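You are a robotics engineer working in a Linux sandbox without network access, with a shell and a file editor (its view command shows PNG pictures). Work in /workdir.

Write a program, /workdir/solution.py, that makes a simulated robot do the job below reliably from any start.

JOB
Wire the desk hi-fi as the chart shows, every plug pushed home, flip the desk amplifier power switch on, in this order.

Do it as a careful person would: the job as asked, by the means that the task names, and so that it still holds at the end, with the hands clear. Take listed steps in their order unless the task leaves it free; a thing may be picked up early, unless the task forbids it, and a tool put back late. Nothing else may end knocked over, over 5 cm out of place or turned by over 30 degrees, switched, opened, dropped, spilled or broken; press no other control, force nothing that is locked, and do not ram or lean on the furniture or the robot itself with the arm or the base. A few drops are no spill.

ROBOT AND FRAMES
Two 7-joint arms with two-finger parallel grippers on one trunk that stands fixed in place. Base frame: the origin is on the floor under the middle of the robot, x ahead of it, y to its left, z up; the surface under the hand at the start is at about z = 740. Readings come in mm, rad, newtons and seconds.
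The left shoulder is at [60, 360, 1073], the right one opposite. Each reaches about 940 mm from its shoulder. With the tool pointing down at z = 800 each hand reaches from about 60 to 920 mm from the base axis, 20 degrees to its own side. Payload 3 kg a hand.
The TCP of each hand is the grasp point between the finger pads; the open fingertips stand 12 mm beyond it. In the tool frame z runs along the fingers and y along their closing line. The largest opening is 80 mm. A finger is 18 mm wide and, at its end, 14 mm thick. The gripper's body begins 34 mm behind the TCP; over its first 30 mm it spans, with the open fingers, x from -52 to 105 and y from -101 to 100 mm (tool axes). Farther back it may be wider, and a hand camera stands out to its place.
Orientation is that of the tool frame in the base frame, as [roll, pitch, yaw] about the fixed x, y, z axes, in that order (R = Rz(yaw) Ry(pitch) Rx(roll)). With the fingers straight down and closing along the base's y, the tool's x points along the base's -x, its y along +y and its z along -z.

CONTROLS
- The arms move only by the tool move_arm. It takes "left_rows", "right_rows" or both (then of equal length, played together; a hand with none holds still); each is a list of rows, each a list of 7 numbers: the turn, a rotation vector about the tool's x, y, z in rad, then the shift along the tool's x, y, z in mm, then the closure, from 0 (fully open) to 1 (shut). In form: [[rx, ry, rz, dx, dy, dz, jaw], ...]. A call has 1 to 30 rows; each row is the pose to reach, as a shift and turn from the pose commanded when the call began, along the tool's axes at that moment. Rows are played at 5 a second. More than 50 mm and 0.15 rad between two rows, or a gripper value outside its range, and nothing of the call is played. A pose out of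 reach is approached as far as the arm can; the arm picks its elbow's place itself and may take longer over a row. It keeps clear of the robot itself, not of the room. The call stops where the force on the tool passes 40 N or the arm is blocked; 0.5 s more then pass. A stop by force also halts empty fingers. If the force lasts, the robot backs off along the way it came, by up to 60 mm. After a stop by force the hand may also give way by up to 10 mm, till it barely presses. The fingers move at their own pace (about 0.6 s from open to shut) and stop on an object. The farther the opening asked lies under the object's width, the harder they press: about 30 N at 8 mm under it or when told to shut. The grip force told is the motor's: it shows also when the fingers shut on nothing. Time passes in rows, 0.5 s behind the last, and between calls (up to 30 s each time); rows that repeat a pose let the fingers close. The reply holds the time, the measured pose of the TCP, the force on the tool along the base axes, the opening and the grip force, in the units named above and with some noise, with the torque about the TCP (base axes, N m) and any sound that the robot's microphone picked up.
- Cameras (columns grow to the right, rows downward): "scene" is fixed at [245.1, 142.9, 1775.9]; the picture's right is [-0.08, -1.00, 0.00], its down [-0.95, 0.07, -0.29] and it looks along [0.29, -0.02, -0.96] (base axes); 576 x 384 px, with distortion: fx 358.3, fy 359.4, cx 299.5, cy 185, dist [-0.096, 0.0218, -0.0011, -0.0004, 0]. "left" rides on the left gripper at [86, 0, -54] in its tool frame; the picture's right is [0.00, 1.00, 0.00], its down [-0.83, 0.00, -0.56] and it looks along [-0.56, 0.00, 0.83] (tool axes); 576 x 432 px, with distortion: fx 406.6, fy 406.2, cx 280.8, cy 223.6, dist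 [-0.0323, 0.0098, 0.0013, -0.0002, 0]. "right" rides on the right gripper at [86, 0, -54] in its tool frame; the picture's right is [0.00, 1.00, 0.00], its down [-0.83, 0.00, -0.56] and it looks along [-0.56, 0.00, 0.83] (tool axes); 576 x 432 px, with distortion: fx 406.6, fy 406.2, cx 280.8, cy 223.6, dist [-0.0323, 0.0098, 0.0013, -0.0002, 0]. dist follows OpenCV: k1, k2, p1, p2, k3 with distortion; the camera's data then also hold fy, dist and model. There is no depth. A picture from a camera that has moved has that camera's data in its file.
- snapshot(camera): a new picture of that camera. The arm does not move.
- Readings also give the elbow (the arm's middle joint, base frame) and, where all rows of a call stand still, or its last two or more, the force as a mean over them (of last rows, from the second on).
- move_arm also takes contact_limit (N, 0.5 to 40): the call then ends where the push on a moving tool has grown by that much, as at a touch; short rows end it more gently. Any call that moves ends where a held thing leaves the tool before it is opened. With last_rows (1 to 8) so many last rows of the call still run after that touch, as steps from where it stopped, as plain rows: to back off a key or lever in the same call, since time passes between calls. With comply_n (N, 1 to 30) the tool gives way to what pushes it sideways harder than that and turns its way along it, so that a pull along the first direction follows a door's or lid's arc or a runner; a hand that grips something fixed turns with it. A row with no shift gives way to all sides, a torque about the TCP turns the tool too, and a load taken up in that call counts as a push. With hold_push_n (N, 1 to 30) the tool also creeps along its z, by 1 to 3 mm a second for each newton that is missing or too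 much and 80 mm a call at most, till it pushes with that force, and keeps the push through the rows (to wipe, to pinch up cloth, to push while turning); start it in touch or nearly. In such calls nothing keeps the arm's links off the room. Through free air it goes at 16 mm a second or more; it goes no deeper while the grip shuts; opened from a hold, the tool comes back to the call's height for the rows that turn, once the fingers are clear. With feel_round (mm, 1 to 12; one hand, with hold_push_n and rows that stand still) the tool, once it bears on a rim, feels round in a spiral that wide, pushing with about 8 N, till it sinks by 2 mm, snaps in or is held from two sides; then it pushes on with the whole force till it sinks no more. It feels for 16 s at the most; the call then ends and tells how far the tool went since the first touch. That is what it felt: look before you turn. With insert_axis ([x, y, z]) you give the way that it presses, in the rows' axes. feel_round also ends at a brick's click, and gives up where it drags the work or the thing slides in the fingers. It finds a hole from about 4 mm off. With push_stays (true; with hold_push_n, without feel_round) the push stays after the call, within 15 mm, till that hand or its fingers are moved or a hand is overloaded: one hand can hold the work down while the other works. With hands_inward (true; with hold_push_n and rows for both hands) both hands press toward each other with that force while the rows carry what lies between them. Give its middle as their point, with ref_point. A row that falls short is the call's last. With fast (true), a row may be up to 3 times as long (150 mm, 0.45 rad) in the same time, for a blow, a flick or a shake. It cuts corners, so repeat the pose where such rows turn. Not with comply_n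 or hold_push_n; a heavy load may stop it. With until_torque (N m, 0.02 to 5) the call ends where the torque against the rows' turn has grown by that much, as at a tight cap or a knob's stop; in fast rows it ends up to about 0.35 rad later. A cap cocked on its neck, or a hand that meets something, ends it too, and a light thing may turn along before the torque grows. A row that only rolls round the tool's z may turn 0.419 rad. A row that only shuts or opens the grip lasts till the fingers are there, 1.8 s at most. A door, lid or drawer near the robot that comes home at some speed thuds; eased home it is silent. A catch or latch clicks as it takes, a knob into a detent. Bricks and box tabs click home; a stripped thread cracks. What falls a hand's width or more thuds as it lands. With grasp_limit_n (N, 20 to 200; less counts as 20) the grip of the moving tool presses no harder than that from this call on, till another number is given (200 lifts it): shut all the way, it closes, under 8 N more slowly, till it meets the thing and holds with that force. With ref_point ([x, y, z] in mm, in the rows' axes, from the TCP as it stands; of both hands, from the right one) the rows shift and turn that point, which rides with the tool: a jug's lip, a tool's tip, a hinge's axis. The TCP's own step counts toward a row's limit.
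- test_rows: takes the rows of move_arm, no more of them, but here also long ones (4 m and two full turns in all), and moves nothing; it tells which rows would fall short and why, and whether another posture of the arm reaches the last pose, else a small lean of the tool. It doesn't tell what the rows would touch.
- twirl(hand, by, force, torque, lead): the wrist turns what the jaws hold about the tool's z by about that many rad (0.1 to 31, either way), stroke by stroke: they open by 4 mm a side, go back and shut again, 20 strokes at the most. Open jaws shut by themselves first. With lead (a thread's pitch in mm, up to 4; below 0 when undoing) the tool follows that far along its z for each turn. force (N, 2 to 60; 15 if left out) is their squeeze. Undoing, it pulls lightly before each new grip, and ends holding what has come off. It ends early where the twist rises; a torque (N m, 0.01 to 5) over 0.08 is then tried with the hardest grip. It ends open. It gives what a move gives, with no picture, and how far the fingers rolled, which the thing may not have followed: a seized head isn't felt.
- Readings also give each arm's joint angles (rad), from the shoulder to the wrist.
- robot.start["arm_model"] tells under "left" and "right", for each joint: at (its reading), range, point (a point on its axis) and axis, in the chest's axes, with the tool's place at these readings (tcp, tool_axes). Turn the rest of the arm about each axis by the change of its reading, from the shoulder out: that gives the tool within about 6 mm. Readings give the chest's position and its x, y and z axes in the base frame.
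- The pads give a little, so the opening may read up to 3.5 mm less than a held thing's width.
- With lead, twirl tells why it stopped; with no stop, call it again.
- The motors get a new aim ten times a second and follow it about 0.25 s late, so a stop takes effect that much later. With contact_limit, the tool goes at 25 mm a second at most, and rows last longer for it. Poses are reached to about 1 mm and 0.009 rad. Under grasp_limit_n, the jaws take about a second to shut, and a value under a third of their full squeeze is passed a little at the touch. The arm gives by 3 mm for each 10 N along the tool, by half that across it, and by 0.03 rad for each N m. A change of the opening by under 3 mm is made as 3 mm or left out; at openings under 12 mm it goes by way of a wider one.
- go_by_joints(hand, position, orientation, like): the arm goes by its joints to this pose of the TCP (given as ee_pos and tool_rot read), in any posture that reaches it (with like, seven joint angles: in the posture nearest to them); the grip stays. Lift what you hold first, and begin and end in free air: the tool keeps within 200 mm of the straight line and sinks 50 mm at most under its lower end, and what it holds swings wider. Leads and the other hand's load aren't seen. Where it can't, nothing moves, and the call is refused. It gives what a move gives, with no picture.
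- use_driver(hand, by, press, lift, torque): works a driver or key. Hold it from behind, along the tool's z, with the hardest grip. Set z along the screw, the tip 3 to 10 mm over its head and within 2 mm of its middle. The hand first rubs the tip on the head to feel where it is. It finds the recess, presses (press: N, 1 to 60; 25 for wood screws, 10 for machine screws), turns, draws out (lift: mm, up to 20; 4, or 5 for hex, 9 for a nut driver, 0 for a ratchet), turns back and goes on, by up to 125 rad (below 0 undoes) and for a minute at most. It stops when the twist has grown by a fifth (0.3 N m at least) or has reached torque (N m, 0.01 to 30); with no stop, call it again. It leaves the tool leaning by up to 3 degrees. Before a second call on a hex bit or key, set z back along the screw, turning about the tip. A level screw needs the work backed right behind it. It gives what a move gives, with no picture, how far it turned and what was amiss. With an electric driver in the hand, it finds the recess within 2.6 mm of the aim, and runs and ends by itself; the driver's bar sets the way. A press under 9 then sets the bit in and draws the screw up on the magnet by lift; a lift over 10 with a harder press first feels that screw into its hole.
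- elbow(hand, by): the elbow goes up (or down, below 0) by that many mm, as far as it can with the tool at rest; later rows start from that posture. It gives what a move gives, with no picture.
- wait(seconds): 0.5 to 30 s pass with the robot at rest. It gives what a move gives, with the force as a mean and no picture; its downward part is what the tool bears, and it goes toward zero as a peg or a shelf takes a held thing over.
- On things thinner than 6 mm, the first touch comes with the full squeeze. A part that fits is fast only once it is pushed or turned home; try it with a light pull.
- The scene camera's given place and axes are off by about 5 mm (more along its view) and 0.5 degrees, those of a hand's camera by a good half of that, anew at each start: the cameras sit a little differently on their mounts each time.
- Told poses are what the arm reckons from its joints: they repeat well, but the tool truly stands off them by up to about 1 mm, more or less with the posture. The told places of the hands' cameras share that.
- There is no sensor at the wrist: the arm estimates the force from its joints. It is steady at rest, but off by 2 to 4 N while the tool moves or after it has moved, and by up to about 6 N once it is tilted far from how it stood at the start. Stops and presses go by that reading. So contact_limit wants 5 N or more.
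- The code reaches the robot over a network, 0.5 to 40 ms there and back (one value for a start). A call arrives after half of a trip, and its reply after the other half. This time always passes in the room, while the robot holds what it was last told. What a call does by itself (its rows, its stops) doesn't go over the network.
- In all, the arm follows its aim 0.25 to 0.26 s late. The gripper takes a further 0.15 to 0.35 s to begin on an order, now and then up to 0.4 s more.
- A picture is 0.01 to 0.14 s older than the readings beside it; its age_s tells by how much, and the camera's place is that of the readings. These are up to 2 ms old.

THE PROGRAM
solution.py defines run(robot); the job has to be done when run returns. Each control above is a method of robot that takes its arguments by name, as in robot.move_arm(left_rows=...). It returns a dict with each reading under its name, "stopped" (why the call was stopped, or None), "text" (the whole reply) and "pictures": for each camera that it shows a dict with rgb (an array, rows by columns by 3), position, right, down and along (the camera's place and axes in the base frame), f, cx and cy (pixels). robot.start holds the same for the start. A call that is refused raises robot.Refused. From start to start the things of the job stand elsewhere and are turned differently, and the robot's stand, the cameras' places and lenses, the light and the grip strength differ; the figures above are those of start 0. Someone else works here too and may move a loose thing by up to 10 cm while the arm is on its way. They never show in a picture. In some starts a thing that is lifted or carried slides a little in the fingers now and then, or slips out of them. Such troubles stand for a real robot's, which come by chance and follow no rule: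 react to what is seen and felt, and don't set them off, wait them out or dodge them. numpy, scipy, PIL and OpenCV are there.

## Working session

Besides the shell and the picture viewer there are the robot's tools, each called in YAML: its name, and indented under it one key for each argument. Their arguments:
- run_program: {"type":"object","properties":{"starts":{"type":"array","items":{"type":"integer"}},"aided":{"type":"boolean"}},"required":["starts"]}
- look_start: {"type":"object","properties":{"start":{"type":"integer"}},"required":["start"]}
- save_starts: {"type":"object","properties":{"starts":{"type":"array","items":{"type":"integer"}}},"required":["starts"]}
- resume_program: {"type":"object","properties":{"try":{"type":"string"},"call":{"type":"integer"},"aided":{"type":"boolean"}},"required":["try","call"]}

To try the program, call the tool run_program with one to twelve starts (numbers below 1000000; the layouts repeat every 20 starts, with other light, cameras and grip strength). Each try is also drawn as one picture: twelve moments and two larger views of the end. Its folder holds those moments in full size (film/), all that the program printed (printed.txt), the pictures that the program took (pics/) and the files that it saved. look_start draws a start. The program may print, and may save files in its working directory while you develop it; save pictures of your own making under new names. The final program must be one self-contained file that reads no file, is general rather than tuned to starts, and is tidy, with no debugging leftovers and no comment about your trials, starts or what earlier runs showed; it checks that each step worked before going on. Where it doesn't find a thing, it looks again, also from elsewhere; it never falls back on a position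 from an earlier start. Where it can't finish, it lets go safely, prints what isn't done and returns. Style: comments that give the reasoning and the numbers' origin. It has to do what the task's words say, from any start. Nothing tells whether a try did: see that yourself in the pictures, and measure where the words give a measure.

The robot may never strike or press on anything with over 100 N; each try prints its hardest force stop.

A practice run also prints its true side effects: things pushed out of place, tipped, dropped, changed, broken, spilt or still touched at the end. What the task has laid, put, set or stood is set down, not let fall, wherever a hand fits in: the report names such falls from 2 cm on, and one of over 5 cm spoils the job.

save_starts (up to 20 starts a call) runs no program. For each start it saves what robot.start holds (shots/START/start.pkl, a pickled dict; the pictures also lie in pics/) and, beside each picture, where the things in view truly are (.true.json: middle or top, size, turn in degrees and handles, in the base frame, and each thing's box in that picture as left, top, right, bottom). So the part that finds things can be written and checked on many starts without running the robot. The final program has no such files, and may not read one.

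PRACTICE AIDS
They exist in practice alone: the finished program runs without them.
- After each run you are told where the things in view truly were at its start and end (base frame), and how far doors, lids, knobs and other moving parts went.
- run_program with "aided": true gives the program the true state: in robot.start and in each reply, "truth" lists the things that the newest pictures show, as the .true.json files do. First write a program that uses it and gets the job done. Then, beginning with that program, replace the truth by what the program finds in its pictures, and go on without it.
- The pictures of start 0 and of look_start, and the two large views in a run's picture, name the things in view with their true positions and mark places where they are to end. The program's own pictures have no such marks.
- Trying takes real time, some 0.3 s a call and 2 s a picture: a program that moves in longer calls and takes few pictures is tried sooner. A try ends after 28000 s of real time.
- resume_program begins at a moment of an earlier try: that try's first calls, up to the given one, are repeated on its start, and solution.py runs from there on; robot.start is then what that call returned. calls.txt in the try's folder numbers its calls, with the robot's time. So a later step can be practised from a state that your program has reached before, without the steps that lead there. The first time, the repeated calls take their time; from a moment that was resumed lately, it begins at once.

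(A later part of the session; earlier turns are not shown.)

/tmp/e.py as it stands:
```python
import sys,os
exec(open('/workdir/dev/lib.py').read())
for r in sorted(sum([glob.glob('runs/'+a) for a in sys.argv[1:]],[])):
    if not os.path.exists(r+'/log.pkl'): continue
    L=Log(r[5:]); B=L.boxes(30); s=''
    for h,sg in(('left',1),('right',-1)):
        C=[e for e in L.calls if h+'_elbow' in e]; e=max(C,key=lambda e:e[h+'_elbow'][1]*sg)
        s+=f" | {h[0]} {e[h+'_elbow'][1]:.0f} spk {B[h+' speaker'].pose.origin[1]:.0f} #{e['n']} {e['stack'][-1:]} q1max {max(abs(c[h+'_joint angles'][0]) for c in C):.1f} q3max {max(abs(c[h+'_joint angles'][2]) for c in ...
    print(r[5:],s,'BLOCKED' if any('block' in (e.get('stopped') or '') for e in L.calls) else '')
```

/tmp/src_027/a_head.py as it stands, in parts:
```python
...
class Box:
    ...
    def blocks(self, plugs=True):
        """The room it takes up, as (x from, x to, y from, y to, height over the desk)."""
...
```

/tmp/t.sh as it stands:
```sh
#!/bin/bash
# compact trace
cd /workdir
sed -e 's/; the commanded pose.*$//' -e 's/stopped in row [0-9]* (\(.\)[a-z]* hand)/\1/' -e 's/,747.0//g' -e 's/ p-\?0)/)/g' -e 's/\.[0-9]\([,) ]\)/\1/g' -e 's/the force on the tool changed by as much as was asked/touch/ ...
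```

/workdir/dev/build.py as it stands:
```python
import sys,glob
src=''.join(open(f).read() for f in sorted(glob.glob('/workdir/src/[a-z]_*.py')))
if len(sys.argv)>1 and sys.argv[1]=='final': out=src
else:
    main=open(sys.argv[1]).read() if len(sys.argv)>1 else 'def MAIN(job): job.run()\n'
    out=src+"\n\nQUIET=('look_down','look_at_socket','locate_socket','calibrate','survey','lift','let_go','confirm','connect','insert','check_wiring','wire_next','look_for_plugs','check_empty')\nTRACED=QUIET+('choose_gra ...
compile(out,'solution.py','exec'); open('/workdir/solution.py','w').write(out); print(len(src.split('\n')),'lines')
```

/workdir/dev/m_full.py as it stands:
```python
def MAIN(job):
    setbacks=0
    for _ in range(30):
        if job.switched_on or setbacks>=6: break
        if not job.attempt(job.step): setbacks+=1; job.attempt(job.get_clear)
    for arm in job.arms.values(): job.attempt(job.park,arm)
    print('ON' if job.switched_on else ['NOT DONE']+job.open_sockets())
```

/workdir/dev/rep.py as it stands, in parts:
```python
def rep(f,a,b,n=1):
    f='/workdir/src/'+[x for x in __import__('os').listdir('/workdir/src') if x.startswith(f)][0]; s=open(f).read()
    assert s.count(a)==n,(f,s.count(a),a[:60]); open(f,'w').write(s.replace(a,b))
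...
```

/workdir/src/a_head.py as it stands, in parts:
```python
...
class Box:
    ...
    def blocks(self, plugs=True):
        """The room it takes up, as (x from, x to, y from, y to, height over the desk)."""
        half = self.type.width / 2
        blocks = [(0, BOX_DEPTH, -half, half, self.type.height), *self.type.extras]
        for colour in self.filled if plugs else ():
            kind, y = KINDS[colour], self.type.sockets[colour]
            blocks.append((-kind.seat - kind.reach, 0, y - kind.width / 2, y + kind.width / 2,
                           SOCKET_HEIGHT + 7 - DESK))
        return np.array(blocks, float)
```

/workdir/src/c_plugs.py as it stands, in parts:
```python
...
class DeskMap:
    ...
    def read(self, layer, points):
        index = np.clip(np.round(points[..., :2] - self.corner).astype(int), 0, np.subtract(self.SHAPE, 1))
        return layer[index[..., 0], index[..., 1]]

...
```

View /workdir/view/a.png

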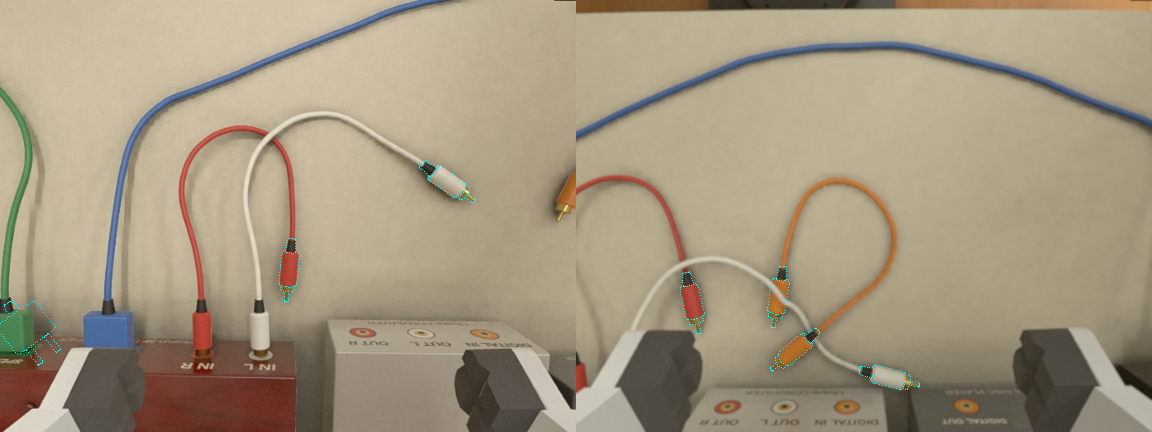

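```bash
cd /workdir; grep -n "blocks(" src/*.py; python3 dev/resume.py 028_start47 386; sed -n 380,392p runs/028_start47/calls.txt | cut -c1-150
```

```text
src/a_head.py:150:    def blocks(self, plugs=True):
src/d_plan.py:31:        for x0, x1, y0, y1, height in box.blocks():
1772 lines
380 585.3 s move_arm
381 586.2 s move_arm
382 587.1 s move_arm
383 589.5 s move_arm
384 591.2 s move_arm
385 592.8 s move_arm
386 592.8 s snapshot
387 592.9 s test_rows
388 597.2 s move_arm
389 601.2 s move_arm
390 601.2 s snapshot
391 601.4 s test_rows
392 603.3 s move_arm
```

resume_program:
  try: "028_start47"
  call: 386
  aided: true

```text
start 47: the program ran to its end; ended at 977 s after 238 calls; force stops 0; side effects: none; picture: runs/030_start47/film.png
truly, at the start (base frame, mm): orange digital lead middle [416.0, 124.0, 743.0]; orange phono plug middle [490.0, 185.0, 747.0], turned -82.0 degrees; orange phono plug middle [504.0, 86.0, 747.0], turned -82.0 degrees; white signal lead middle [499.0, 156.0, 743.0]; white phono plug middle [589.0, 183.0, 747.0], turned -102.0 degrees; white phono plug middle [571.0, 95.0, 747.0], turned -101.0 degrees; red signal lead middle [488.0, -53.0, 743.0]; red phono plug middle [572.0, -11.0, 747.0], turned -92.0 degrees; red phono plug middle [568.0, -101.0, 747.0], turned -92.0 degrees; blue speaker lead middle [390.0, 111.0, 742.0]; blue banana plug middle [507.0, 407.0, 747.0], turned -84.0 degrees; blue banana plug middle [564.0, -155.0, 747.0], turned -84.0 degrees; green speaker lead middle [411.0, -264.0, 743.0]; green banana plug middle [512.0, -208.0, 747.0], turned -93.0 degrees; green banana plug middle [507.0, -328.0, 747.0], turned -92.0 degrees; desk amplifier power switch middle [673.0, -225.0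, 820.0], turned to -0.0 degrees (shut 0.0, open 36.0)
truly, at the end (base frame, mm): orange digital lead middle [552.0, 166.0, 767.0]; orange phono plug middle [633.0, 209.0, 776.0], turned -90.0 degrees; orange phono plug middle [633.0, 124.0, 776.0], turned -89.0 degrees; white signal lead middle [553.0, 28.0, 767.0]; white phono plug middle [634.0, 78.0, 776.0], turned -91.0 degrees; white phono plug middle [633.0, -35.0, 776.0], turned -90.0 degrees; red signal lead middle [553.0, -21.0, 764.0]; red phono plug middle [634.0, 36.0, 775.0], turned -89.0 degrees; red phono plug middle [632.0, -77.0, 775.0], turned -91.0 degrees; blue speaker lead middle [455.0, 117.0, 750.0]; blue banana plug middle [613.0, 392.0, 776.0], turned -85.0 degrees; blue banana plug middle [638.0, -145.0, 776.0], turned -90.0 degrees; green speaker lead middle [534.0, -286.0, 763.0]; green banana plug middle [637.0, -220.0, 776.0], turned -90.0 degrees; green banana plug middle [622.0, -363.0, 776.0], turned -94.0 degrees; desk amplifier power switch middle [679.0, -225.0, 820.0], turned to 36.0 degrees (shut 0.0, open 36.0)
truly, parts that move: desk amplifier power switch turns from 0 (shut) to 36 (open) degrees: -0 at the start, -0 to 36 on the way, 36 at the end
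Setback: the lead has caught on something
ON
calls 238 robot time 976.7 real 592
```

```bash
cd /workdir; /tmp/t.sh 030_start47; python3 /tmp/e.py '030*'
```

```text
#7 CG orange P(617,80 h-49) player -> G(c91 (h-4 p22) o51 loose) | 
#8 CG orange P(574,68 h-10) converter -> None | 
#11 CG red P(578,0 h9) converter -> G(c33 (h29 p22) o29 F) | #30 ['feel_in'] l: it sank and bears again or is held from two sides | push [0 8 10 12 15 4] True | 
#43 CG orange P(613,80 h-52) player -> None | 
#43 CG orange P(574,66 h-13) converter -> None | 
#43 CG orange P(613,80 h-52) player -> None | #50 set_down P(508,285,754 h-28 p5) -> None | #43 drag . orange P(613,80 h-52) player -> True | 
#62 CG white P(627,164 h55) converter -> G(c77 (h10 p22) o52 loose cov) | 
#66 CG orange P(500,152 h-54) converter -> G(c0 (h-54 p22) o30 F) | push [1 6 7 12 13 12 -1] True | 
#98 CG white P(627,164 h56) converter -> None | 
#98 CG white P(627,164 h56) converter -> None | #105 ['drag'] l: touch | #98 drag . white P(627,164 h56) converter !! the lead has caught on something | 
#117 CG white P(561,133 h58) converter -> None | 
#120 CG orange P(590,220 h6) player -> G(c3 (h6 p22) o30 F) | push [6 8 11 18 20 16 4] True | 
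#152 CG white P(561,133 h58) converter -> None | 
#152 CG white P(561,133 h58) converter -> None | #159 set_down P(471,25,754 h42 p5) -> None | #152 drag . white P(561,133 h58) converter -> True | 
#171 CG white P(513,83 h62) converter -> G(c3 (h62 p22) o30 F) | push [0 5 8 12 14 15 14 16 1] True | #223 lamp_is_lit  -> False | #233 ['push'] None ['heard: click'] | push [0 0 -1 3 4 -1 0 0] True | #235 lamp_is_lit  -> True | #223 flip_switch  -> None | 
030_start47  | l 528 spk 394 #110 ['get_clear'] q1max 1.3 q3max 0.7 | r -390 spk -364 #222 ['look_at_socket'] q1max 0.3 q3max 0.4 
```

```bash
cd /workdir; cat > /tmp/p14.py <<'E'
exec(open('/workdir/dev/rep.py').read())
rep('a','def blocks(self, plugs=True):','def blocks(self):')
rep('a','for colour in self.filled if plugs else ():','for colour in self.filled:')
E
cat dev/rep.py; python3 /tmp/p14.py; python3 dev/build.py dev/m_full.py; cp -r src /tmp/src_031
```

```text
def rep(f,a,b,n=1):
    f='/workdir/src/'+[x for x in __import__('os').listdir('/workdir/src') if x.startswith(f)][0]; s=open(f).read()
    assert s.count(a)==n,(f,s.count(a),a[:60]); open(f,'w').write(s.replace(a,b))
def cut(f,a,b,new):
    "replace from marker a up to (not incl.) marker b"
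    f='/workdir/src/'+[x for x in __import__('os').listdir('/workdir/src') if x.startswith(f)][0]; s=open(f).read()
    assert s.count(a)==1,(f,s.count(a),a[:60]); i=s.index(a); j=len(s) if b is None else s.index(b,i+1); open(f,'w').write(s[:i]+new+s[j:])
1772 lines
```

run_program:
  starts: [60,61,64,67,70,77,62,63,65,68,73,75]
  aided: true

```text
start 60: the program ran to its end; ended at 709 s after 469 calls; force stops 0; side effects: none; picture: runs/031_start60/film.png
truly, at the start (base frame, mm): orange digital lead middle [509.0, 333.0, 743.0]; orange phono plug middle [568.0, 409.0, 747.0], turned -69.0 degrees; orange phono plug middle [603.0, 315.0, 747.0], turned -69.0 degrees; white signal lead middle [495.0, 145.0, 743.0]; white phono plug middle [535.0, 230.0, 747.0], turned -53.0 degrees; white phono plug middle [589.0, 158.0, 747.0], turned -53.0 degrees; red signal lead middle [493.0, -67.0, 743.0]; red phono plug middle [536.0, 17.0, 747.0], turned -55.0 degrees; red phono plug middle [587.0, -57.0, 747.0], turned -55.0 degrees; blue speaker lead middle [328.0, 194.0, 684.0]; blue banana plug middle [471.0, 465.0, 747.0], turned -89.0 degrees; blue banana plug middle [436.0, -99.0, 747.0], turned -98.0 degrees; green speaker lead middle [435.0, -172.0, 743.0]; green banana plug middle [544.0, -120.0, 747.0], turned -100.0 degrees; green banana plug middle [523.0, -239.0, 747.0], turned -100.0 degrees; desk amplifier power switch middle [673.0, -125.0, 820.0], turned to -0.0 degrees (shut 0.0, open 36.0)
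truly, at the end (base frame, mm): orange digital lead middle [552.0, 265.0, 766.0]; orange phono plug middle [634.0, 309.0, 776.0], turned -90.0 degrees; orange phono plug middle [633.0, 221.0, 776.0], turned -89.0 degrees; white signal lead middle [553.0, 119.0, 763.0]; white phono plug middle [634.0, 176.0, 775.0], turned -90.0 degrees; white phono plug middle [632.0, 65.0, 775.0], turned -91.0 degrees; red signal lead middle [553.0, 77.0, 767.0]; red phono plug middle [634.0, 134.0, 776.0], turned -90.0 degrees; red phono plug middle [632.0, 22.0, 776.0], turned -88.0 degrees; blue speaker lead middle [469.0, 228.0, 750.0]; blue banana plug middle [637.0, 495.0, 776.0], turned -90.0 degrees; blue banana plug middle [637.0, -45.0, 776.0], turned -90.0 degrees; green speaker lead middle [539.0, -200.0, 763.0]; green banana plug middle [637.0, -120.0, 776.0], turned -91.0 degrees; green banana plug middle [633.0, -267.0, 776.0], turned -90.0 degrees; desk amplifier power switch middle [679.0, -125.0, 820.0], turned to 36.0 degrees (shut 0.0, open 36.0)
truly, parts that move: desk amplifier power switch turns from 0 (shut) to 36 (open) degrees: -0 at the start, -0 to 36 on the way, 36 at the end
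ON
calls 469 robot time 709.1 real 1076

start 61: the program ran to its end; ended at 780 s after 525 calls; force stops 0; side effects: none; picture: runs/031_start61/film.png
truly, at the start (base frame, mm): orange digital lead middle [432.0, 355.0, 743.0]; orange phono plug middle [486.0, 433.0, 747.0], turned -66.0 degrees; orange phono plug middle [527.0, 342.0, 747.0], turned -66.0 degrees; white signal lead middle [352.0, 282.0, 743.0]; white phono plug middle [445.0, 283.0, 747.0], turned -118.0 degrees; white phono plug middle [403.0, 204.0, 747.0], turned -118.0 degrees; red signal lead middle [433.0, 95.0, 743.0]; red phono plug middle [500.0, 161.0, 747.0], turned -74.0 degrees; red phono plug middle [525.0, 75.0, 747.0], turned -74.0 degrees; blue speaker lead middle [319.0, 279.0, 701.0]; blue banana plug middle [469.0, 551.0, 747.0], turned -84.0 degrees; blue banana plug middle [443.0, -12.0, 747.0], turned -101.0 degrees; green speaker lead middle [351.0, -170.0, 743.0]; green banana plug middle [436.0, -92.0, 747.0], turned -79.0 degrees; green banana plug middle [459.0, -210.0, 747.0], turned -79.0 degrees; desk amplifier power switch middle [603.0, -76.0, 820.0], turned to -0.0 degrees (shut 0.0, open 36.0)
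truly, at the end (base frame, mm): orange digital lead middle [503.0, 315.0, 766.0]; orange phono plug middle [584.0, 360.0, 776.0], turned -90.0 degrees; white signal lead middle [503.0, 178.0, 762.0]; white phono plug middle [584.0, 227.0, 775.0], turned -91.0 degrees; white phono plug middle [582.0, 117.0, 776.0], turned -96.0 degrees; red signal lead middle [500.0, 135.0, 763.0]; red phono plug middle [584.0, 185.0, 776.0], turned -90.0 degrees; red phono plug middle [577.0, 75.0, 775.0], turned -96.0 degrees; blue speaker lead middle [408.0, 276.0, 750.0]; blue banana plug middle [575.0, 553.0, 776.0], turned -87.0 degrees; blue banana plug middle [576.0, 7.0, 776.0], turned -95.0 degrees; green speaker lead middle [476.0, -141.0, 763.0]; green banana plug middle [569.0, -68.0, 776.0], turned -96.0 degrees; green banana plug middle [572.0, -215.0, 776.0], turned -86.0 degrees; desk amplifier power switch middle [610.0, -77.0, 820.0], turned to 36.0 degrees (shut 0.0, open 36.0); left desk speaker middle [662.0, 558.0, 835.0], turned -87.0 degrees
truly, parts that move: desk amplifier power switch turns from 0 (shut) to 36 (open) degrees: -0 at the start, -0 to 36 on the way, 36 at the end
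Setback: the white plug does not show where it was
Setback: the lead has caught on something
ON
calls 525 robot time 780.1 real 1165

start 64: the program ran to its end; ended at 685 s after 429 calls; force stops 0; side effects: none; picture: runs/031_start64/film.png
truly, at the start (base frame, mm): orange digital lead middle [409.0, 218.0, 743.0]; orange phono plug middle [499.0, 184.0, 747.0], turned -79.0 degrees; white signal lead middle [387.0, 70.0, 743.0]; white phono plug middle [449.0, 141.0, 747.0], turned -70.0 degrees; white phono plug middle [480.0, 56.0, 747.0], turned -70.0 degrees; red signal lead middle [398.0, -136.0, 743.0]; red phono plug middle [447.0, -55.0, 747.0], turned -60.0 degrees; red phono plug middle [492.0, -133.0, 747.0], turned -60.0 degrees; blue speaker lead middle [343.0, 65.0, 743.0]; blue banana plug middle [501.0, -211.0, 747.0], turned -88.0 degrees; green speaker lead middle [395.0, -324.0, 743.0]; green banana plug middle [500.0, -276.0, 747.0], turned -97.0 degrees; green banana plug middle [486.0, -395.0, 747.0], turned -97.0 degrees; desk amplifier power switch middle [623.0, -225.0, 820.0], turned to -0.0 degrees (shut 0.0, open 36.0); right desk speaker middle [652.0, -347.0, 835.0], turned -90.0 degrees; desk disc player middle [674.0, 245.0, 774.0], turned -90.0 degrees
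truly, at the end (base frame, mm): orange digital lead middle [502.0, 166.0, 767.0]; orange phono plug middle [584.0, 212.0, 776.0], turned -90.0 degrees; orange phono plug middle [584.0, 122.0, 776.0], turned -89.0 degrees; white signal lead middle [504.0, 19.0, 762.0]; white phono plug middle [583.0, 76.0, 776.0], turned -90.0 degrees; white phono plug middle [584.0, -35.0, 776.0], turned -90.0 degrees; red signal lead middle [503.0, -20.0, 764.0]; red phono plug middle [584.0, 34.0, 776.0], turned -90.0 degrees; red phono plug middle [584.0, -77.0, 775.0], turned -90.0 degrees; blue speaker lead middle [423.0, 109.0, 750.0]; blue banana plug middle [578.0, 399.0, 776.0], turned -89.0 degrees; blue banana plug middle [588.0, -145.0, 776.0], turned -90.0 degrees; green speaker lead middle [482.0, -278.0, 763.0]; green banana plug middle [588.0, -220.0, 776.0], turned -91.0 degrees; green banana plug middle [568.0, -348.0, 776.0], turned -91.0 degrees; desk amplifier power switch middle [630.0, -225.0, 820.0], turned to 36.0 degrees (shut 0.0, open 36.0)
truly, parts that move: desk amplifier power switch turns from 0 (shut) to 36 (open) degrees: -0 at the start, -0 to 36 on the way, 36 at the end
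ON
calls 429 robot time 685.5 real 1094

start 67: the program ran to its end; ended at 779 s after 515 calls; force stops 0; side effects: none; picture: runs/031_start67/film.png
truly, at the start (base frame, mm): orange digital lead middle [416.0, 124.0, 743.0]; orange phono plug middle [490.0, 185.0, 747.0], turned -82.0 degrees; orange phono plug middle [504.0, 86.0, 747.0], turned -82.0 degrees; white signal lead middle [499.0, 156.0, 743.0]; white phono plug middle [589.0, 183.0, 747.0], turned -102.0 degrees; white phono plug middle [571.0, 95.0, 747.0], turned -101.0 degrees; red signal lead middle [488.0, -53.0, 743.0]; red phono plug middle [572.0, -11.0, 747.0], turned -92.0 degrees; red phono plug middle [568.0, -101.0, 747.0], turned -92.0 degrees; blue speaker lead middle [390.0, 112.0, 742.0]; blue banana plug middle [564.0, -155.0, 747.0], turned -84.0 degrees; green speaker lead middle [411.0, -264.0, 743.0]; green banana plug middle [512.0, -208.0, 747.0], turned -92.0 degrees; green banana plug middle [507.0, -328.0, 747.0], turned -92.0 degrees; desk amplifier power switch middle [673.0, -225.0, 820.0], turned to -0.0 degrees (shut 0.0, open 36.0); desk converter middle [724.0, 80.0, 799.0], turned -90.0 degrees
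truly, at the end (base frame, mm): orange digital lead middle [553.0, 166.0, 761.0]; orange phono plug middle [634.0, 210.0, 776.0], turned -90.0 degrees; orange phono plug middle [633.0, 122.0, 775.0], turned -89.0 degrees; white signal lead middle [554.0, 24.0, 766.0]; white phono plug middle [634.0, 77.0, 776.0], turned -90.0 degrees; white phono plug middle [633.0, -35.0, 776.0], turned -90.0 degrees; red signal lead middle [553.0, -22.0, 763.0]; red phono plug middle [634.0, 35.0, 776.0], turned -90.0 degrees; red phono plug middle [633.0, -77.0, 775.0], turned -91.0 degrees; blue speaker lead middle [455.0, 112.0, 750.0]; blue banana plug middle [613.0, 392.0, 776.0], turned -83.0 degrees; blue banana plug middle [638.0, -145.0, 776.0], turned -90.0 degrees; green speaker lead middle [532.0, -284.0, 763.0]; green banana plug middle [638.0, -220.0, 776.0], turned -90.0 degrees; green banana plug middle [619.0, -362.0, 776.0], turned -95.0 degrees; desk amplifier power switch middle [679.0, -225.0, 820.0], turned to 36.0 degrees (shut 0.0, open 36.0)
truly, parts that move: desk amplifier power switch turns from 0 (shut) to 36 (open) degrees: -0 at the start, -0 to 36 on the way, 36 at the end
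ON
calls 515 robot time 779.4 real 1253

start 70: the program ran to its end; ended at 860 s after 541 calls; force stops 0; side effects: none; picture: runs/031_start70/film.png
truly, at the start (base frame, mm): orange digital lead middle [442.0, 240.0, 743.0]; orange phono plug middle [495.0, 320.0, 747.0], turned -66.0 degrees; orange phono plug middle [536.0, 229.0, 747.0], turned -65.0 degrees; white signal lead middle [388.0, 100.0, 743.0]; white phono plug middle [480.0, 122.0, 747.0], turned -106.0 degrees; white phono plug middle [456.0, 34.0, 747.0], turned -105.0 degrees; red signal lead middle [492.0, -54.0, 743.0]; red phono plug middle [547.0, 22.0, 747.0], turned -64.0 degrees; red phono plug middle [586.0, -59.0, 747.0], turned -64.0 degrees; blue speaker lead middle [383.0, 151.0, 736.0]; blue banana plug middle [583.0, 401.0, 747.0], turned -101.0 degrees; blue banana plug middle [477.0, -153.0, 747.0], turned -101.0 degrees; green speaker lead middle [459.0, -268.0, 743.0]; green banana plug middle [561.0, -215.0, 747.0], turned -94.0 degrees; green banana plug middle [553.0, -334.0, 747.0], turned -94.0 degrees; desk amplifier power switch middle [656.0, -232.0, 820.0], turned to -0.0 degrees (shut 0.0, open 36.0)
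truly, at the end (base frame, mm): orange digital lead middle [551.0, 182.0, 765.0]; orange phono plug middle [634.0, 210.0, 776.0], turned -91.0 degrees; orange phono plug middle [631.0, 144.0, 776.0], turned -99.0 degrees; white signal lead middle [548.0, 35.0, 770.0]; white phono plug middle [624.0, 99.0, 776.0], turned -100.0 degrees; white phono plug middle [628.0, -39.0, 776.0], turned -96.0 degrees; red signal lead middle [544.0, -11.0, 766.0]; red phono plug middle [616.0, 58.0, 775.0], turned -98.0 degrees; red phono plug middle [625.0, -81.0, 775.0], turned -93.0 degrees; blue speaker lead middle [462.0, 135.0, 750.0]; blue banana plug middle [634.0, 392.0, 776.0], turned -88.0 degrees; blue banana plug middle [626.0, -149.0, 776.0], turned -94.0 degrees; green speaker lead middle [533.0, -292.0, 762.0]; green banana plug middle [621.0, -224.0, 776.0], turned -94.0 degrees; green banana plug middle [637.0, -357.0, 776.0], turned -91.0 degrees; desk amplifier power switch middle [662.0, -232.0, 820.0], turned to 36.0 degrees (shut 0.0, open 36.0)
truly, parts that move: desk amplifier power switch turns from 0 (shut) to 36 (open) degrees: -0 at the start, -0 to 36 on the way, 36 at the end
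ON
calls 541 robot time 859.8 real 1348

start 77: the program ran to its end; ended at 728 s after 496 calls; force stops 0; side effects: none; picture: runs/031_start77/film.png
truly, at the start (base frame, mm): orange digital lead middle [454.0, 252.0, 743.0]; orange phono plug middle [522.0, 319.0, 747.0], turned -77.0 degrees; orange phono plug middle [545.0, 222.0, 747.0], turned -77.0 degrees; white signal lead middle [512.0, 105.0, 743.0]; white phono plug middle [579.0, 171.0, 747.0], turned -73.0 degrees; white phono plug middle [604.0, 85.0, 747.0], turned -73.0 degrees; red signal lead middle [486.0, 4.0, 743.0]; red phono plug middle [574.0, 37.0, 747.0], turned -98.0 degrees; red phono plug middle [562.0, -52.0, 747.0], turned -98.0 degrees; blue speaker lead middle [398.0, 94.0, 709.0]; blue banana plug middle [470.0, 404.0, 747.0], turned -75.0 degrees; blue banana plug middle [602.0, -148.0, 747.0], turned -82.0 degrees; green speaker lead middle [493.0, -282.0, 743.0]; green banana plug middle [602.0, -243.0, 747.0], turned -101.0 degrees; green banana plug middle [578.0, -361.0, 747.0], turned -101.0 degrees; desk amplifier power switch middle [723.0, -175.0, 820.0], turned to -0.0 degrees (shut 0.0, open 36.0)
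truly, at the end (base frame, mm): orange digital lead middle [592.0, 206.0, 764.0]; orange phono plug middle [660.0, 258.0, 776.0], turned -87.0 degrees; orange phono plug middle [684.0, 173.0, 776.0], turned -88.0 degrees; white signal lead middle [605.0, 73.0, 758.0]; white phono plug middle [684.0, 128.0, 775.0], turned -90.0 degrees; white phono plug middle [683.0, 15.0, 776.0], turned -90.0 degrees; red signal lead middle [603.0, 30.0, 762.0]; red phono plug middle [683.0, 86.0, 775.0], turned -90.0 degrees; red phono plug middle [682.0, -27.0, 775.0], turned -90.0 degrees; blue speaker lead middle [518.0, 171.0, 750.0]; blue banana plug middle [673.0, 454.0, 776.0], turned -93.0 degrees; blue banana plug middle [688.0, -95.0, 776.0], turned -90.0 degrees; green speaker lead middle [578.0, -229.0, 763.0]; green banana plug middle [688.0, -170.0, 776.0], turned -90.0 degrees; green banana plug middle [662.0, -302.0, 776.0], turned -93.0 degrees; right desk speaker middle [748.0, -305.0, 835.0], turned -91.0 degrees
truly, parts that move: desk amplifier power switch turns from 0 (shut) to 36 (open) degrees: -0 at the start, -0 to 36 on the way, 36 at the end
ON
calls 496 robot time 728.2 real 1175

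start 62: the program ran to its end; ended at 690 s after 449 calls; force stops 0; side effects: none; picture: runs/031_start62/film.png
truly, at the start (base frame, mm): orange digital lead middle [566.0, 378.0, 743.0]; orange phono plug middle [661.0, 391.0, 747.0], turned -114.0 degrees; orange phono plug middle [621.0, 300.0, 747.0], turned -114.0 degrees; white signal lead middle [532.0, 176.0, 743.0]; white phono plug middle [614.0, 221.0, 747.0], turned -90.0 degrees; white phono plug middle [614.0, 130.0, 747.0], turned -90.0 degrees; red signal lead middle [601.0, 33.0, 743.0]; red phono plug middle [688.0, 68.0, 747.0], turned -97.0 degrees; red phono plug middle [677.0, -22.0, 747.0], turned -97.0 degrees; blue speaker lead middle [477.0, 225.0, 736.0]; blue banana plug middle [674.0, 475.0, 747.0], turned -101.0 degrees; blue banana plug middle [568.0, -80.0, 747.0], turned -101.0 degrees; green speaker lead middle [555.0, -156.0, 743.0]; green banana plug middle [665.0, -110.0, 747.0], turned -101.0 degrees; green banana plug middle [641.0, -228.0, 747.0], turned -101.0 degrees; desk amplifier power switch middle [758.0, -128.0, 820.0], turned to -0.0 degrees (shut 0.0, open 36.0)
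truly, at the end (base frame, mm): orange digital lead middle [640.0, 269.0, 765.0]; orange phono plug middle [733.0, 310.0, 776.0], turned -90.0 degrees; orange phono plug middle [707.0, 218.0, 776.0], turned -88.0 degrees; white signal lead middle [634.0, 111.0, 764.0]; white phono plug middle [708.0, 172.0, 776.0], turned -88.0 degrees; white phono plug middle [721.0, 61.0, 775.0], turned -90.0 degrees; red signal lead middle [635.0, 76.0, 764.0]; red phono plug middle [710.0, 131.0, 776.0], turned -90.0 degrees; red phono plug middle [721.0, 19.0, 776.0], turned -90.0 degrees; blue speaker lead middle [555.0, 223.0, 750.0]; blue banana plug middle [720.0, 490.0, 776.0], turned -86.0 degrees; blue banana plug middle [725.0, -49.0, 776.0], turned -89.0 degrees; green speaker lead middle [621.0, -195.0, 763.0]; green banana plug middle [725.0, -124.0, 776.0], turned -91.0 degrees; green banana plug middle [709.0, -265.0, 776.0], turned -91.0 degrees
truly, parts that move: desk amplifier power switch turns from 0 (shut) to 36 (open) degrees: -0 at the start, -0 to 36 on the way, 36 at the end
ON
calls 449 robot time 689.6 real 1127

start 63: the program ran to its end; ended at 636 s after 415 calls; force stops 0; side effects: none; picture: runs/031_start63/film.png
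truly, at the start (base frame, mm): orange digital lead middle [500.0, 200.0, 743.0]; orange phono plug middle [585.0, 242.0, 747.0], turned -95.0 degrees; orange phono plug middle [576.0, 143.0, 747.0], turned -95.0 degrees; white signal lead middle [455.0, -66.0, 745.0]; white phono plug middle [524.0, -6.0, 747.0], turned -79.0 degrees; white phono plug middle [548.0, -92.0, 747.0], turned -79.0 degrees; red signal lead middle [440.0, -66.0, 743.0]; red phono plug middle [534.0, -55.0, 747.0], turned -110.0 degrees; red phono plug middle [499.0, -138.0, 747.0], turned -112.0 degrees; blue speaker lead middle [434.0, 85.0, 744.0]; blue banana plug middle [575.0, 374.0, 747.0], turned -88.0 degrees; blue banana plug middle [594.0, -191.0, 747.0], turned -89.0 degrees; green speaker lead middle [393.0, -333.0, 743.0]; green banana plug middle [485.0, -264.0, 747.0], turned -85.0 degrees; green banana plug middle [496.0, -383.0, 747.0], turned -85.0 degrees; desk amplifier power switch middle [666.0, -273.0, 820.0], turned to -0.0 degrees (shut 0.0, open 36.0)
truly, at the end (base frame, mm): orange digital lead middle [546.0, 110.0, 766.0]; orange phono plug middle [620.0, 160.0, 776.0], turned -88.0 degrees; orange phono plug middle [634.0, 72.0, 776.0], turned -89.0 degrees; white signal lead middle [551.0, -25.0, 764.0]; white phono plug middle [634.0, 26.0, 775.0], turned -89.0 degrees; white phono plug middle [629.0, -83.0, 775.0], turned -91.0 degrees; red signal lead middle [551.0, -69.0, 762.0]; red phono plug middle [634.0, -15.0, 776.0], turned -90.0 degrees; red phono plug middle [628.0, -125.0, 776.0], turned -91.0 degrees; blue speaker lead middle [472.0, 78.0, 750.0]; blue banana plug middle [625.0, 352.0, 776.0], turned -90.0 degrees; blue banana plug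 middle [631.0, -193.0, 776.0], turned -92.0 degrees; green speaker lead middle [528.0, -335.0, 763.0]; green banana plug middle [631.0, -267.0, 776.0], turned -92.0 degrees; green banana plug middle [618.0, -412.0, 776.0], turned -92.0 degrees; desk amplifier power switch middle [672.0, -273.0, 820.0], turned to 36.0 degrees (shut 0.0, open 36.0)
truly, parts that move: desk amplifier power switch turns from 0 (shut) to 36 (open) degrees: -0 at the start, -0 to 36 on the way, 36 at the end
ON
calls 415 robot time 636.1 real 999

start 65: the program ran to its end; ended at 682 s after 422 calls; force stops 0; side effects: none; picture: runs/031_start65/film.png
truly, at the start (base frame, mm): orange digital lead middle [390.0, 345.0, 743.0]; orange phono plug middle [484.0, 366.0, 747.0], turned -108.0 degrees; orange phono plug middle [452.0, 279.0, 747.0], turned -103.0 degrees; white signal lead middle [482.0, 219.0, 743.0]; white phono plug middle [558.0, 275.0, 747.0], turned -82.0 degrees; white phono plug middle [570.0, 186.0, 747.0], turned -82.0 degrees; red signal lead middle [481.0, 42.0, 743.0]; red phono plug middle [575.0, 47.0, 747.0], turned -116.0 degrees; red phono plug middle [536.0, -34.0, 747.0], turned -116.0 degrees; blue speaker lead middle [367.0, 179.0, 701.0]; blue banana plug middle [522.0, 448.0, 747.0], turned -84.0 degrees; blue banana plug middle [487.0, -115.0, 747.0], turned -102.0 degrees; green speaker lead middle [433.0, -241.0, 743.0]; green banana plug middle [525.0, -170.0, 747.0], turned -84.0 degrees; green banana plug middle [538.0, -290.0, 747.0], turned -84.0 degrees; desk amplifier power switch middle [657.0, -123.0, 820.0], turned to -0.0 degrees (shut 0.0, open 36.0)
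truly, at the end (base frame, mm): orange digital lead middle [552.0, 268.0, 766.0]; orange phono plug middle [633.0, 317.0, 776.0], turned -92.0 degrees; orange phono plug middle [633.0, 220.0, 776.0], turned -90.0 degrees; white signal lead middle [547.0, 124.0, 764.0]; white phono plug middle [631.0, 175.0, 775.0], turned -92.0 degrees; white phono plug middle [625.0, 68.0, 776.0], turned -92.0 degrees; red signal lead middle [546.0, 84.0, 762.0]; red phono plug middle [630.0, 133.0, 775.0], turned -91.0 degrees; red phono plug middle [622.0, 27.0, 775.0], turned -92.0 degrees; blue speaker lead middle [460.0, 222.0, 750.0]; blue banana plug middle [627.0, 503.0, 776.0], turned -90.0 degrees; blue banana plug middle [625.0, -42.0, 776.0], turned -92.0 degrees; green speaker lead middle [527.0, -185.0, 763.0]; green banana plug middle [621.0, -116.0, 776.0], turned -93.0 degrees; green banana plug middle [625.0, -260.0, 776.0], turned -93.0 degrees; desk amplifier power switch middle [664.0, -123.0, 820.0], turned to 36.0 degrees (shut 0.0, open 36.0)
truly, parts that move: desk amplifier power switch turns from 0 (shut) to 36 (open) degrees: -0 at the start, -0 to 36 on the way, 36 at the end
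ON
calls 422 robot time 682.0 real 1090

start 68: the program ran to its end; ended at 620 s after 409 calls; force stops 0; side effects: none; picture: runs/031_start68/film.png
truly, at the start (base frame, mm): orange digital lead middle [446.0, 155.0, 743.0]; orange phono plug middle [514.0, 221.0, 747.0], turned -77.0 degrees; orange phono plug middle [536.0, 124.0, 747.0], turned -77.0 degrees; white signal lead middle [501.0, -15.0, 744.0]; white phono plug middle [595.0, -10.0, 747.0], turned -115.0 degrees; white phono plug middle [556.0, -92.0, 747.0], turned -116.0 degrees; red signal lead middle [539.0, -100.0, 743.0]; red phono plug middle [621.0, -55.0, 747.0], turned -90.0 degrees; red phono plug middle [621.0, -145.0, 747.0], turned -90.0 degrees; blue speaker lead middle [407.0, 46.0, 693.0]; blue banana plug middle [529.0, 332.0, 747.0], turned -81.0 degrees; blue banana plug middle [549.0, -230.0, 747.0], turned -97.0 degrees; green speaker lead middle [533.0, -317.0, 743.0]; green banana plug middle [628.0, -251.0, 747.0], turned -86.0 degrees; green banana plug middle [636.0, -370.0, 747.0], turned -86.0 degrees; desk amplifier power switch middle [699.0, -272.0, 820.0], turned to -0.0 degrees (shut 0.0, open 36.0)
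truly, at the end (base frame, mm): orange digital lead middle [602.0, 115.0, 765.0]; orange phono plug middle [682.0, 162.0, 776.0], turned -91.0 degrees; orange phono plug middle [683.0, 71.0, 776.0], turned -89.0 degrees; white signal lead middle [591.0, -25.0, 764.0]; white phono plug middle [683.0, 25.0, 775.0], turned -90.0 degrees; white phono plug middle [659.0, -82.0, 776.0], turned -91.0 degrees; red signal lead middle [591.0, -65.0, 764.0]; red phono plug middle [684.0, -17.0, 776.0], turned -90.0 degrees; red phono plug middle [659.0, -124.0, 775.0], turned -91.0 degrees; blue speaker lead middle [499.0, 77.0, 750.0]; blue banana plug middle [674.0, 352.0, 776.0], turned -81.0 degrees; blue banana plug middle [663.0, -192.0, 776.0], turned -90.0 degrees; green speaker lead middle [574.0, -336.0, 762.0]; green banana plug middle [663.0, -267.0, 776.0], turned -90.0 degrees; green banana plug middle [678.0, -396.0, 776.0], turned -89.0 degrees; desk amplifier power switch middle [705.0, -272.0, 820.0], turned to 36.0 degrees (shut 0.0, open 36.0)
truly, parts that move: desk amplifier power switch turns from 0 (shut) to 36 (open) degrees: -0 at the start, -0 to 36 on the way, 36 at the end
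ON
calls 409 robot time 619.8 real 970

start 73: the program ran to its end; ended at 1766 s after 1029 calls; force stops 0; side effects: none; picture: runs/031_start73/film.png
truly, at the start (base frame, mm): orange digital lead middle [562.0, 190.0, 743.0]; orange phono plug middle [635.0, 252.0, 747.0], turned -81.0 degrees; orange phono plug middle [650.0, 153.0, 747.0], turned -81.0 degrees; white signal lead middle [655.0, 56.0, 743.0]; white phono plug middle [744.0, 86.0, 747.0], turned -100.0 degrees; white phono plug middle [729.0, -3.0, 747.0], turned -99.0 degrees; red signal lead middle [599.0, -13.0, 745.0]; red phono plug middle [682.0, 32.0, 747.0], turned -90.0 degrees; red phono plug middle [681.0, -58.0, 747.0], turned -91.0 degrees; blue speaker lead middle [527.0, 101.0, 736.0]; blue banana plug middle [623.0, 404.0, 747.0], turned -80.0 degrees; blue banana plug middle [720.0, -153.0, 747.0], turned -80.0 degrees; green speaker lead middle [631.0, -261.0, 743.0]; green banana plug middle [738.0, -218.0, 747.0], turned -99.0 degrees; green banana plug middle [718.0, -337.0, 747.0], turned -99.0 degrees; desk amplifier power switch middle [823.0, -183.0, 820.0], turned to -0.0 degrees (shut 0.0, open 36.0)
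truly, at the end (base frame, mm): orange digital lead middle [692.0, 224.0, 762.0]; orange phono plug middle [783.0, 260.0, 775.0], turned -91.0 degrees; orange phono plug middle [761.0, 171.0, 775.0], turned -92.0 degrees; white signal lead middle [679.0, 18.0, 751.0]; white phono plug middle [732.0, 21.0, 747.0], turned -119.0 degrees; white phono plug middle [779.0, 7.0, 776.0], turned -91.0 degrees; red signal lead middle [652.0, 79.0, 753.0]; red phono plug middle [756.0, 84.0, 776.0], turned -95.0 degrees; red phono plug middle [659.0, -25.0, 747.0], turned -132.0 degrees; blue speaker lead middle [635.0, 163.0, 750.0]; blue banana plug middle [788.0, 446.0, 776.0], turned -91.0 degrees; blue banana plug middle [786.0, -104.0, 776.0], turned -90.0 degrees; green speaker lead middle [690.0, -245.0, 763.0]; green banana plug middle [787.0, -179.0, 776.0], turned -89.0 degrees; green banana plug middle [786.0, -311.0, 776.0], turned -90.0 degrees; desk amplifier power switch middle [823.0, -183.0, 820.0], turned to -0.0 degrees (shut 0.0, open 36.0)
truly, parts that move: desk amplifier power switch turns from 0 (shut) to 36 (open) degrees: -0 at the start, -0 to -0 on the way, -0 at the end
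Setback: the left hand fell short of its aim
Setback: the lead has caught on something
Setback: the left hand is caught in a cord
Setback: the left hand is caught in a cord
Setback: the left hand is caught in a cord
Setback: the lead has caught on something
['NOT DONE', ('white', 'converter')]
calls 1029 robot time 1766.1 real 3688

start 75: the program ran to its end; ended at 716 s after 476 calls; force stops 0; side effects: none; picture: runs/031_start75/film.png
truly, at the start (base frame, mm): orange digital lead middle [390.0, 198.0, 743.0]; orange phono plug middle [431.0, 284.0, 747.0], turned -58.0 degrees; orange phono plug middle [485.0, 200.0, 747.0], turned -58.0 degrees; white signal lead middle [478.0, 99.0, 743.0]; white phono plug middle [566.0, 131.0, 747.0], turned -98.0 degrees; white phono plug middle [553.0, 42.0, 747.0], turned -98.0 degrees; red signal lead middle [485.0, -32.0, 743.0]; red phono plug middle [575.0, -3.0, 747.0], turned -101.0 degrees; red phono plug middle [557.0, -92.0, 747.0], turned -101.0 degrees; blue speaker lead middle [336.0, 164.0, 687.0]; blue banana plug middle [483.0, 435.0, 747.0], turned -87.0 degrees; blue banana plug middle [446.0, -128.0, 747.0], turned -100.0 degrees; green speaker lead middle [459.0, -284.0, 743.0]; green banana plug middle [522.0, -188.0, 747.0], turned -65.0 degrees; green banana plug middle [574.0, -296.0, 747.0], turned -65.0 degrees; desk amplifier power switch middle [652.0, -128.0, 820.0], turned to -0.0 degrees (shut 0.0, open 36.0)
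truly, at the end (base frame, mm): orange digital lead middle [551.0, 276.0, 764.0]; orange phono plug middle [634.0, 310.0, 776.0], turned -91.0 degrees; orange phono plug middle [631.0, 229.0, 776.0], turned -96.0 degrees; white signal lead middle [540.0, 131.0, 764.0]; white phono plug middle [625.0, 184.0, 775.0], turned -97.0 degrees; white phono plug middle [612.0, 63.0, 775.0], turned -92.0 degrees; red signal lead middle [537.0, 87.0, 766.0]; red phono plug middle [618.0, 143.0, 776.0], turned -98.0 degrees; red phono plug middle [613.0, 21.0, 776.0], turned -91.0 degrees; blue speaker lead middle [461.0, 223.0, 750.0]; blue banana plug middle [638.0, 495.0, 776.0], turned -90.0 degrees; blue banana plug middle [617.0, -48.0, 776.0], turned -90.0 degrees; green speaker lead middle [526.0, -181.0, 762.0]; green banana plug middle [617.0, -123.0, 776.0], turned -90.0 degrees; green banana plug middle [631.0, -242.0, 776.0], turned -98.0 degrees; desk amplifier power switch middle [659.0, -128.0, 820.0], turned to 36.0 degrees (shut 0.0, open 36.0)
truly, parts that move: desk amplifier power switch turns from 0 (shut) to 36 (open) degrees: -0 at the start, -0 to 36 on the way, 36 at the end
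ON
calls 476 robot time 716.1 real 1106
```

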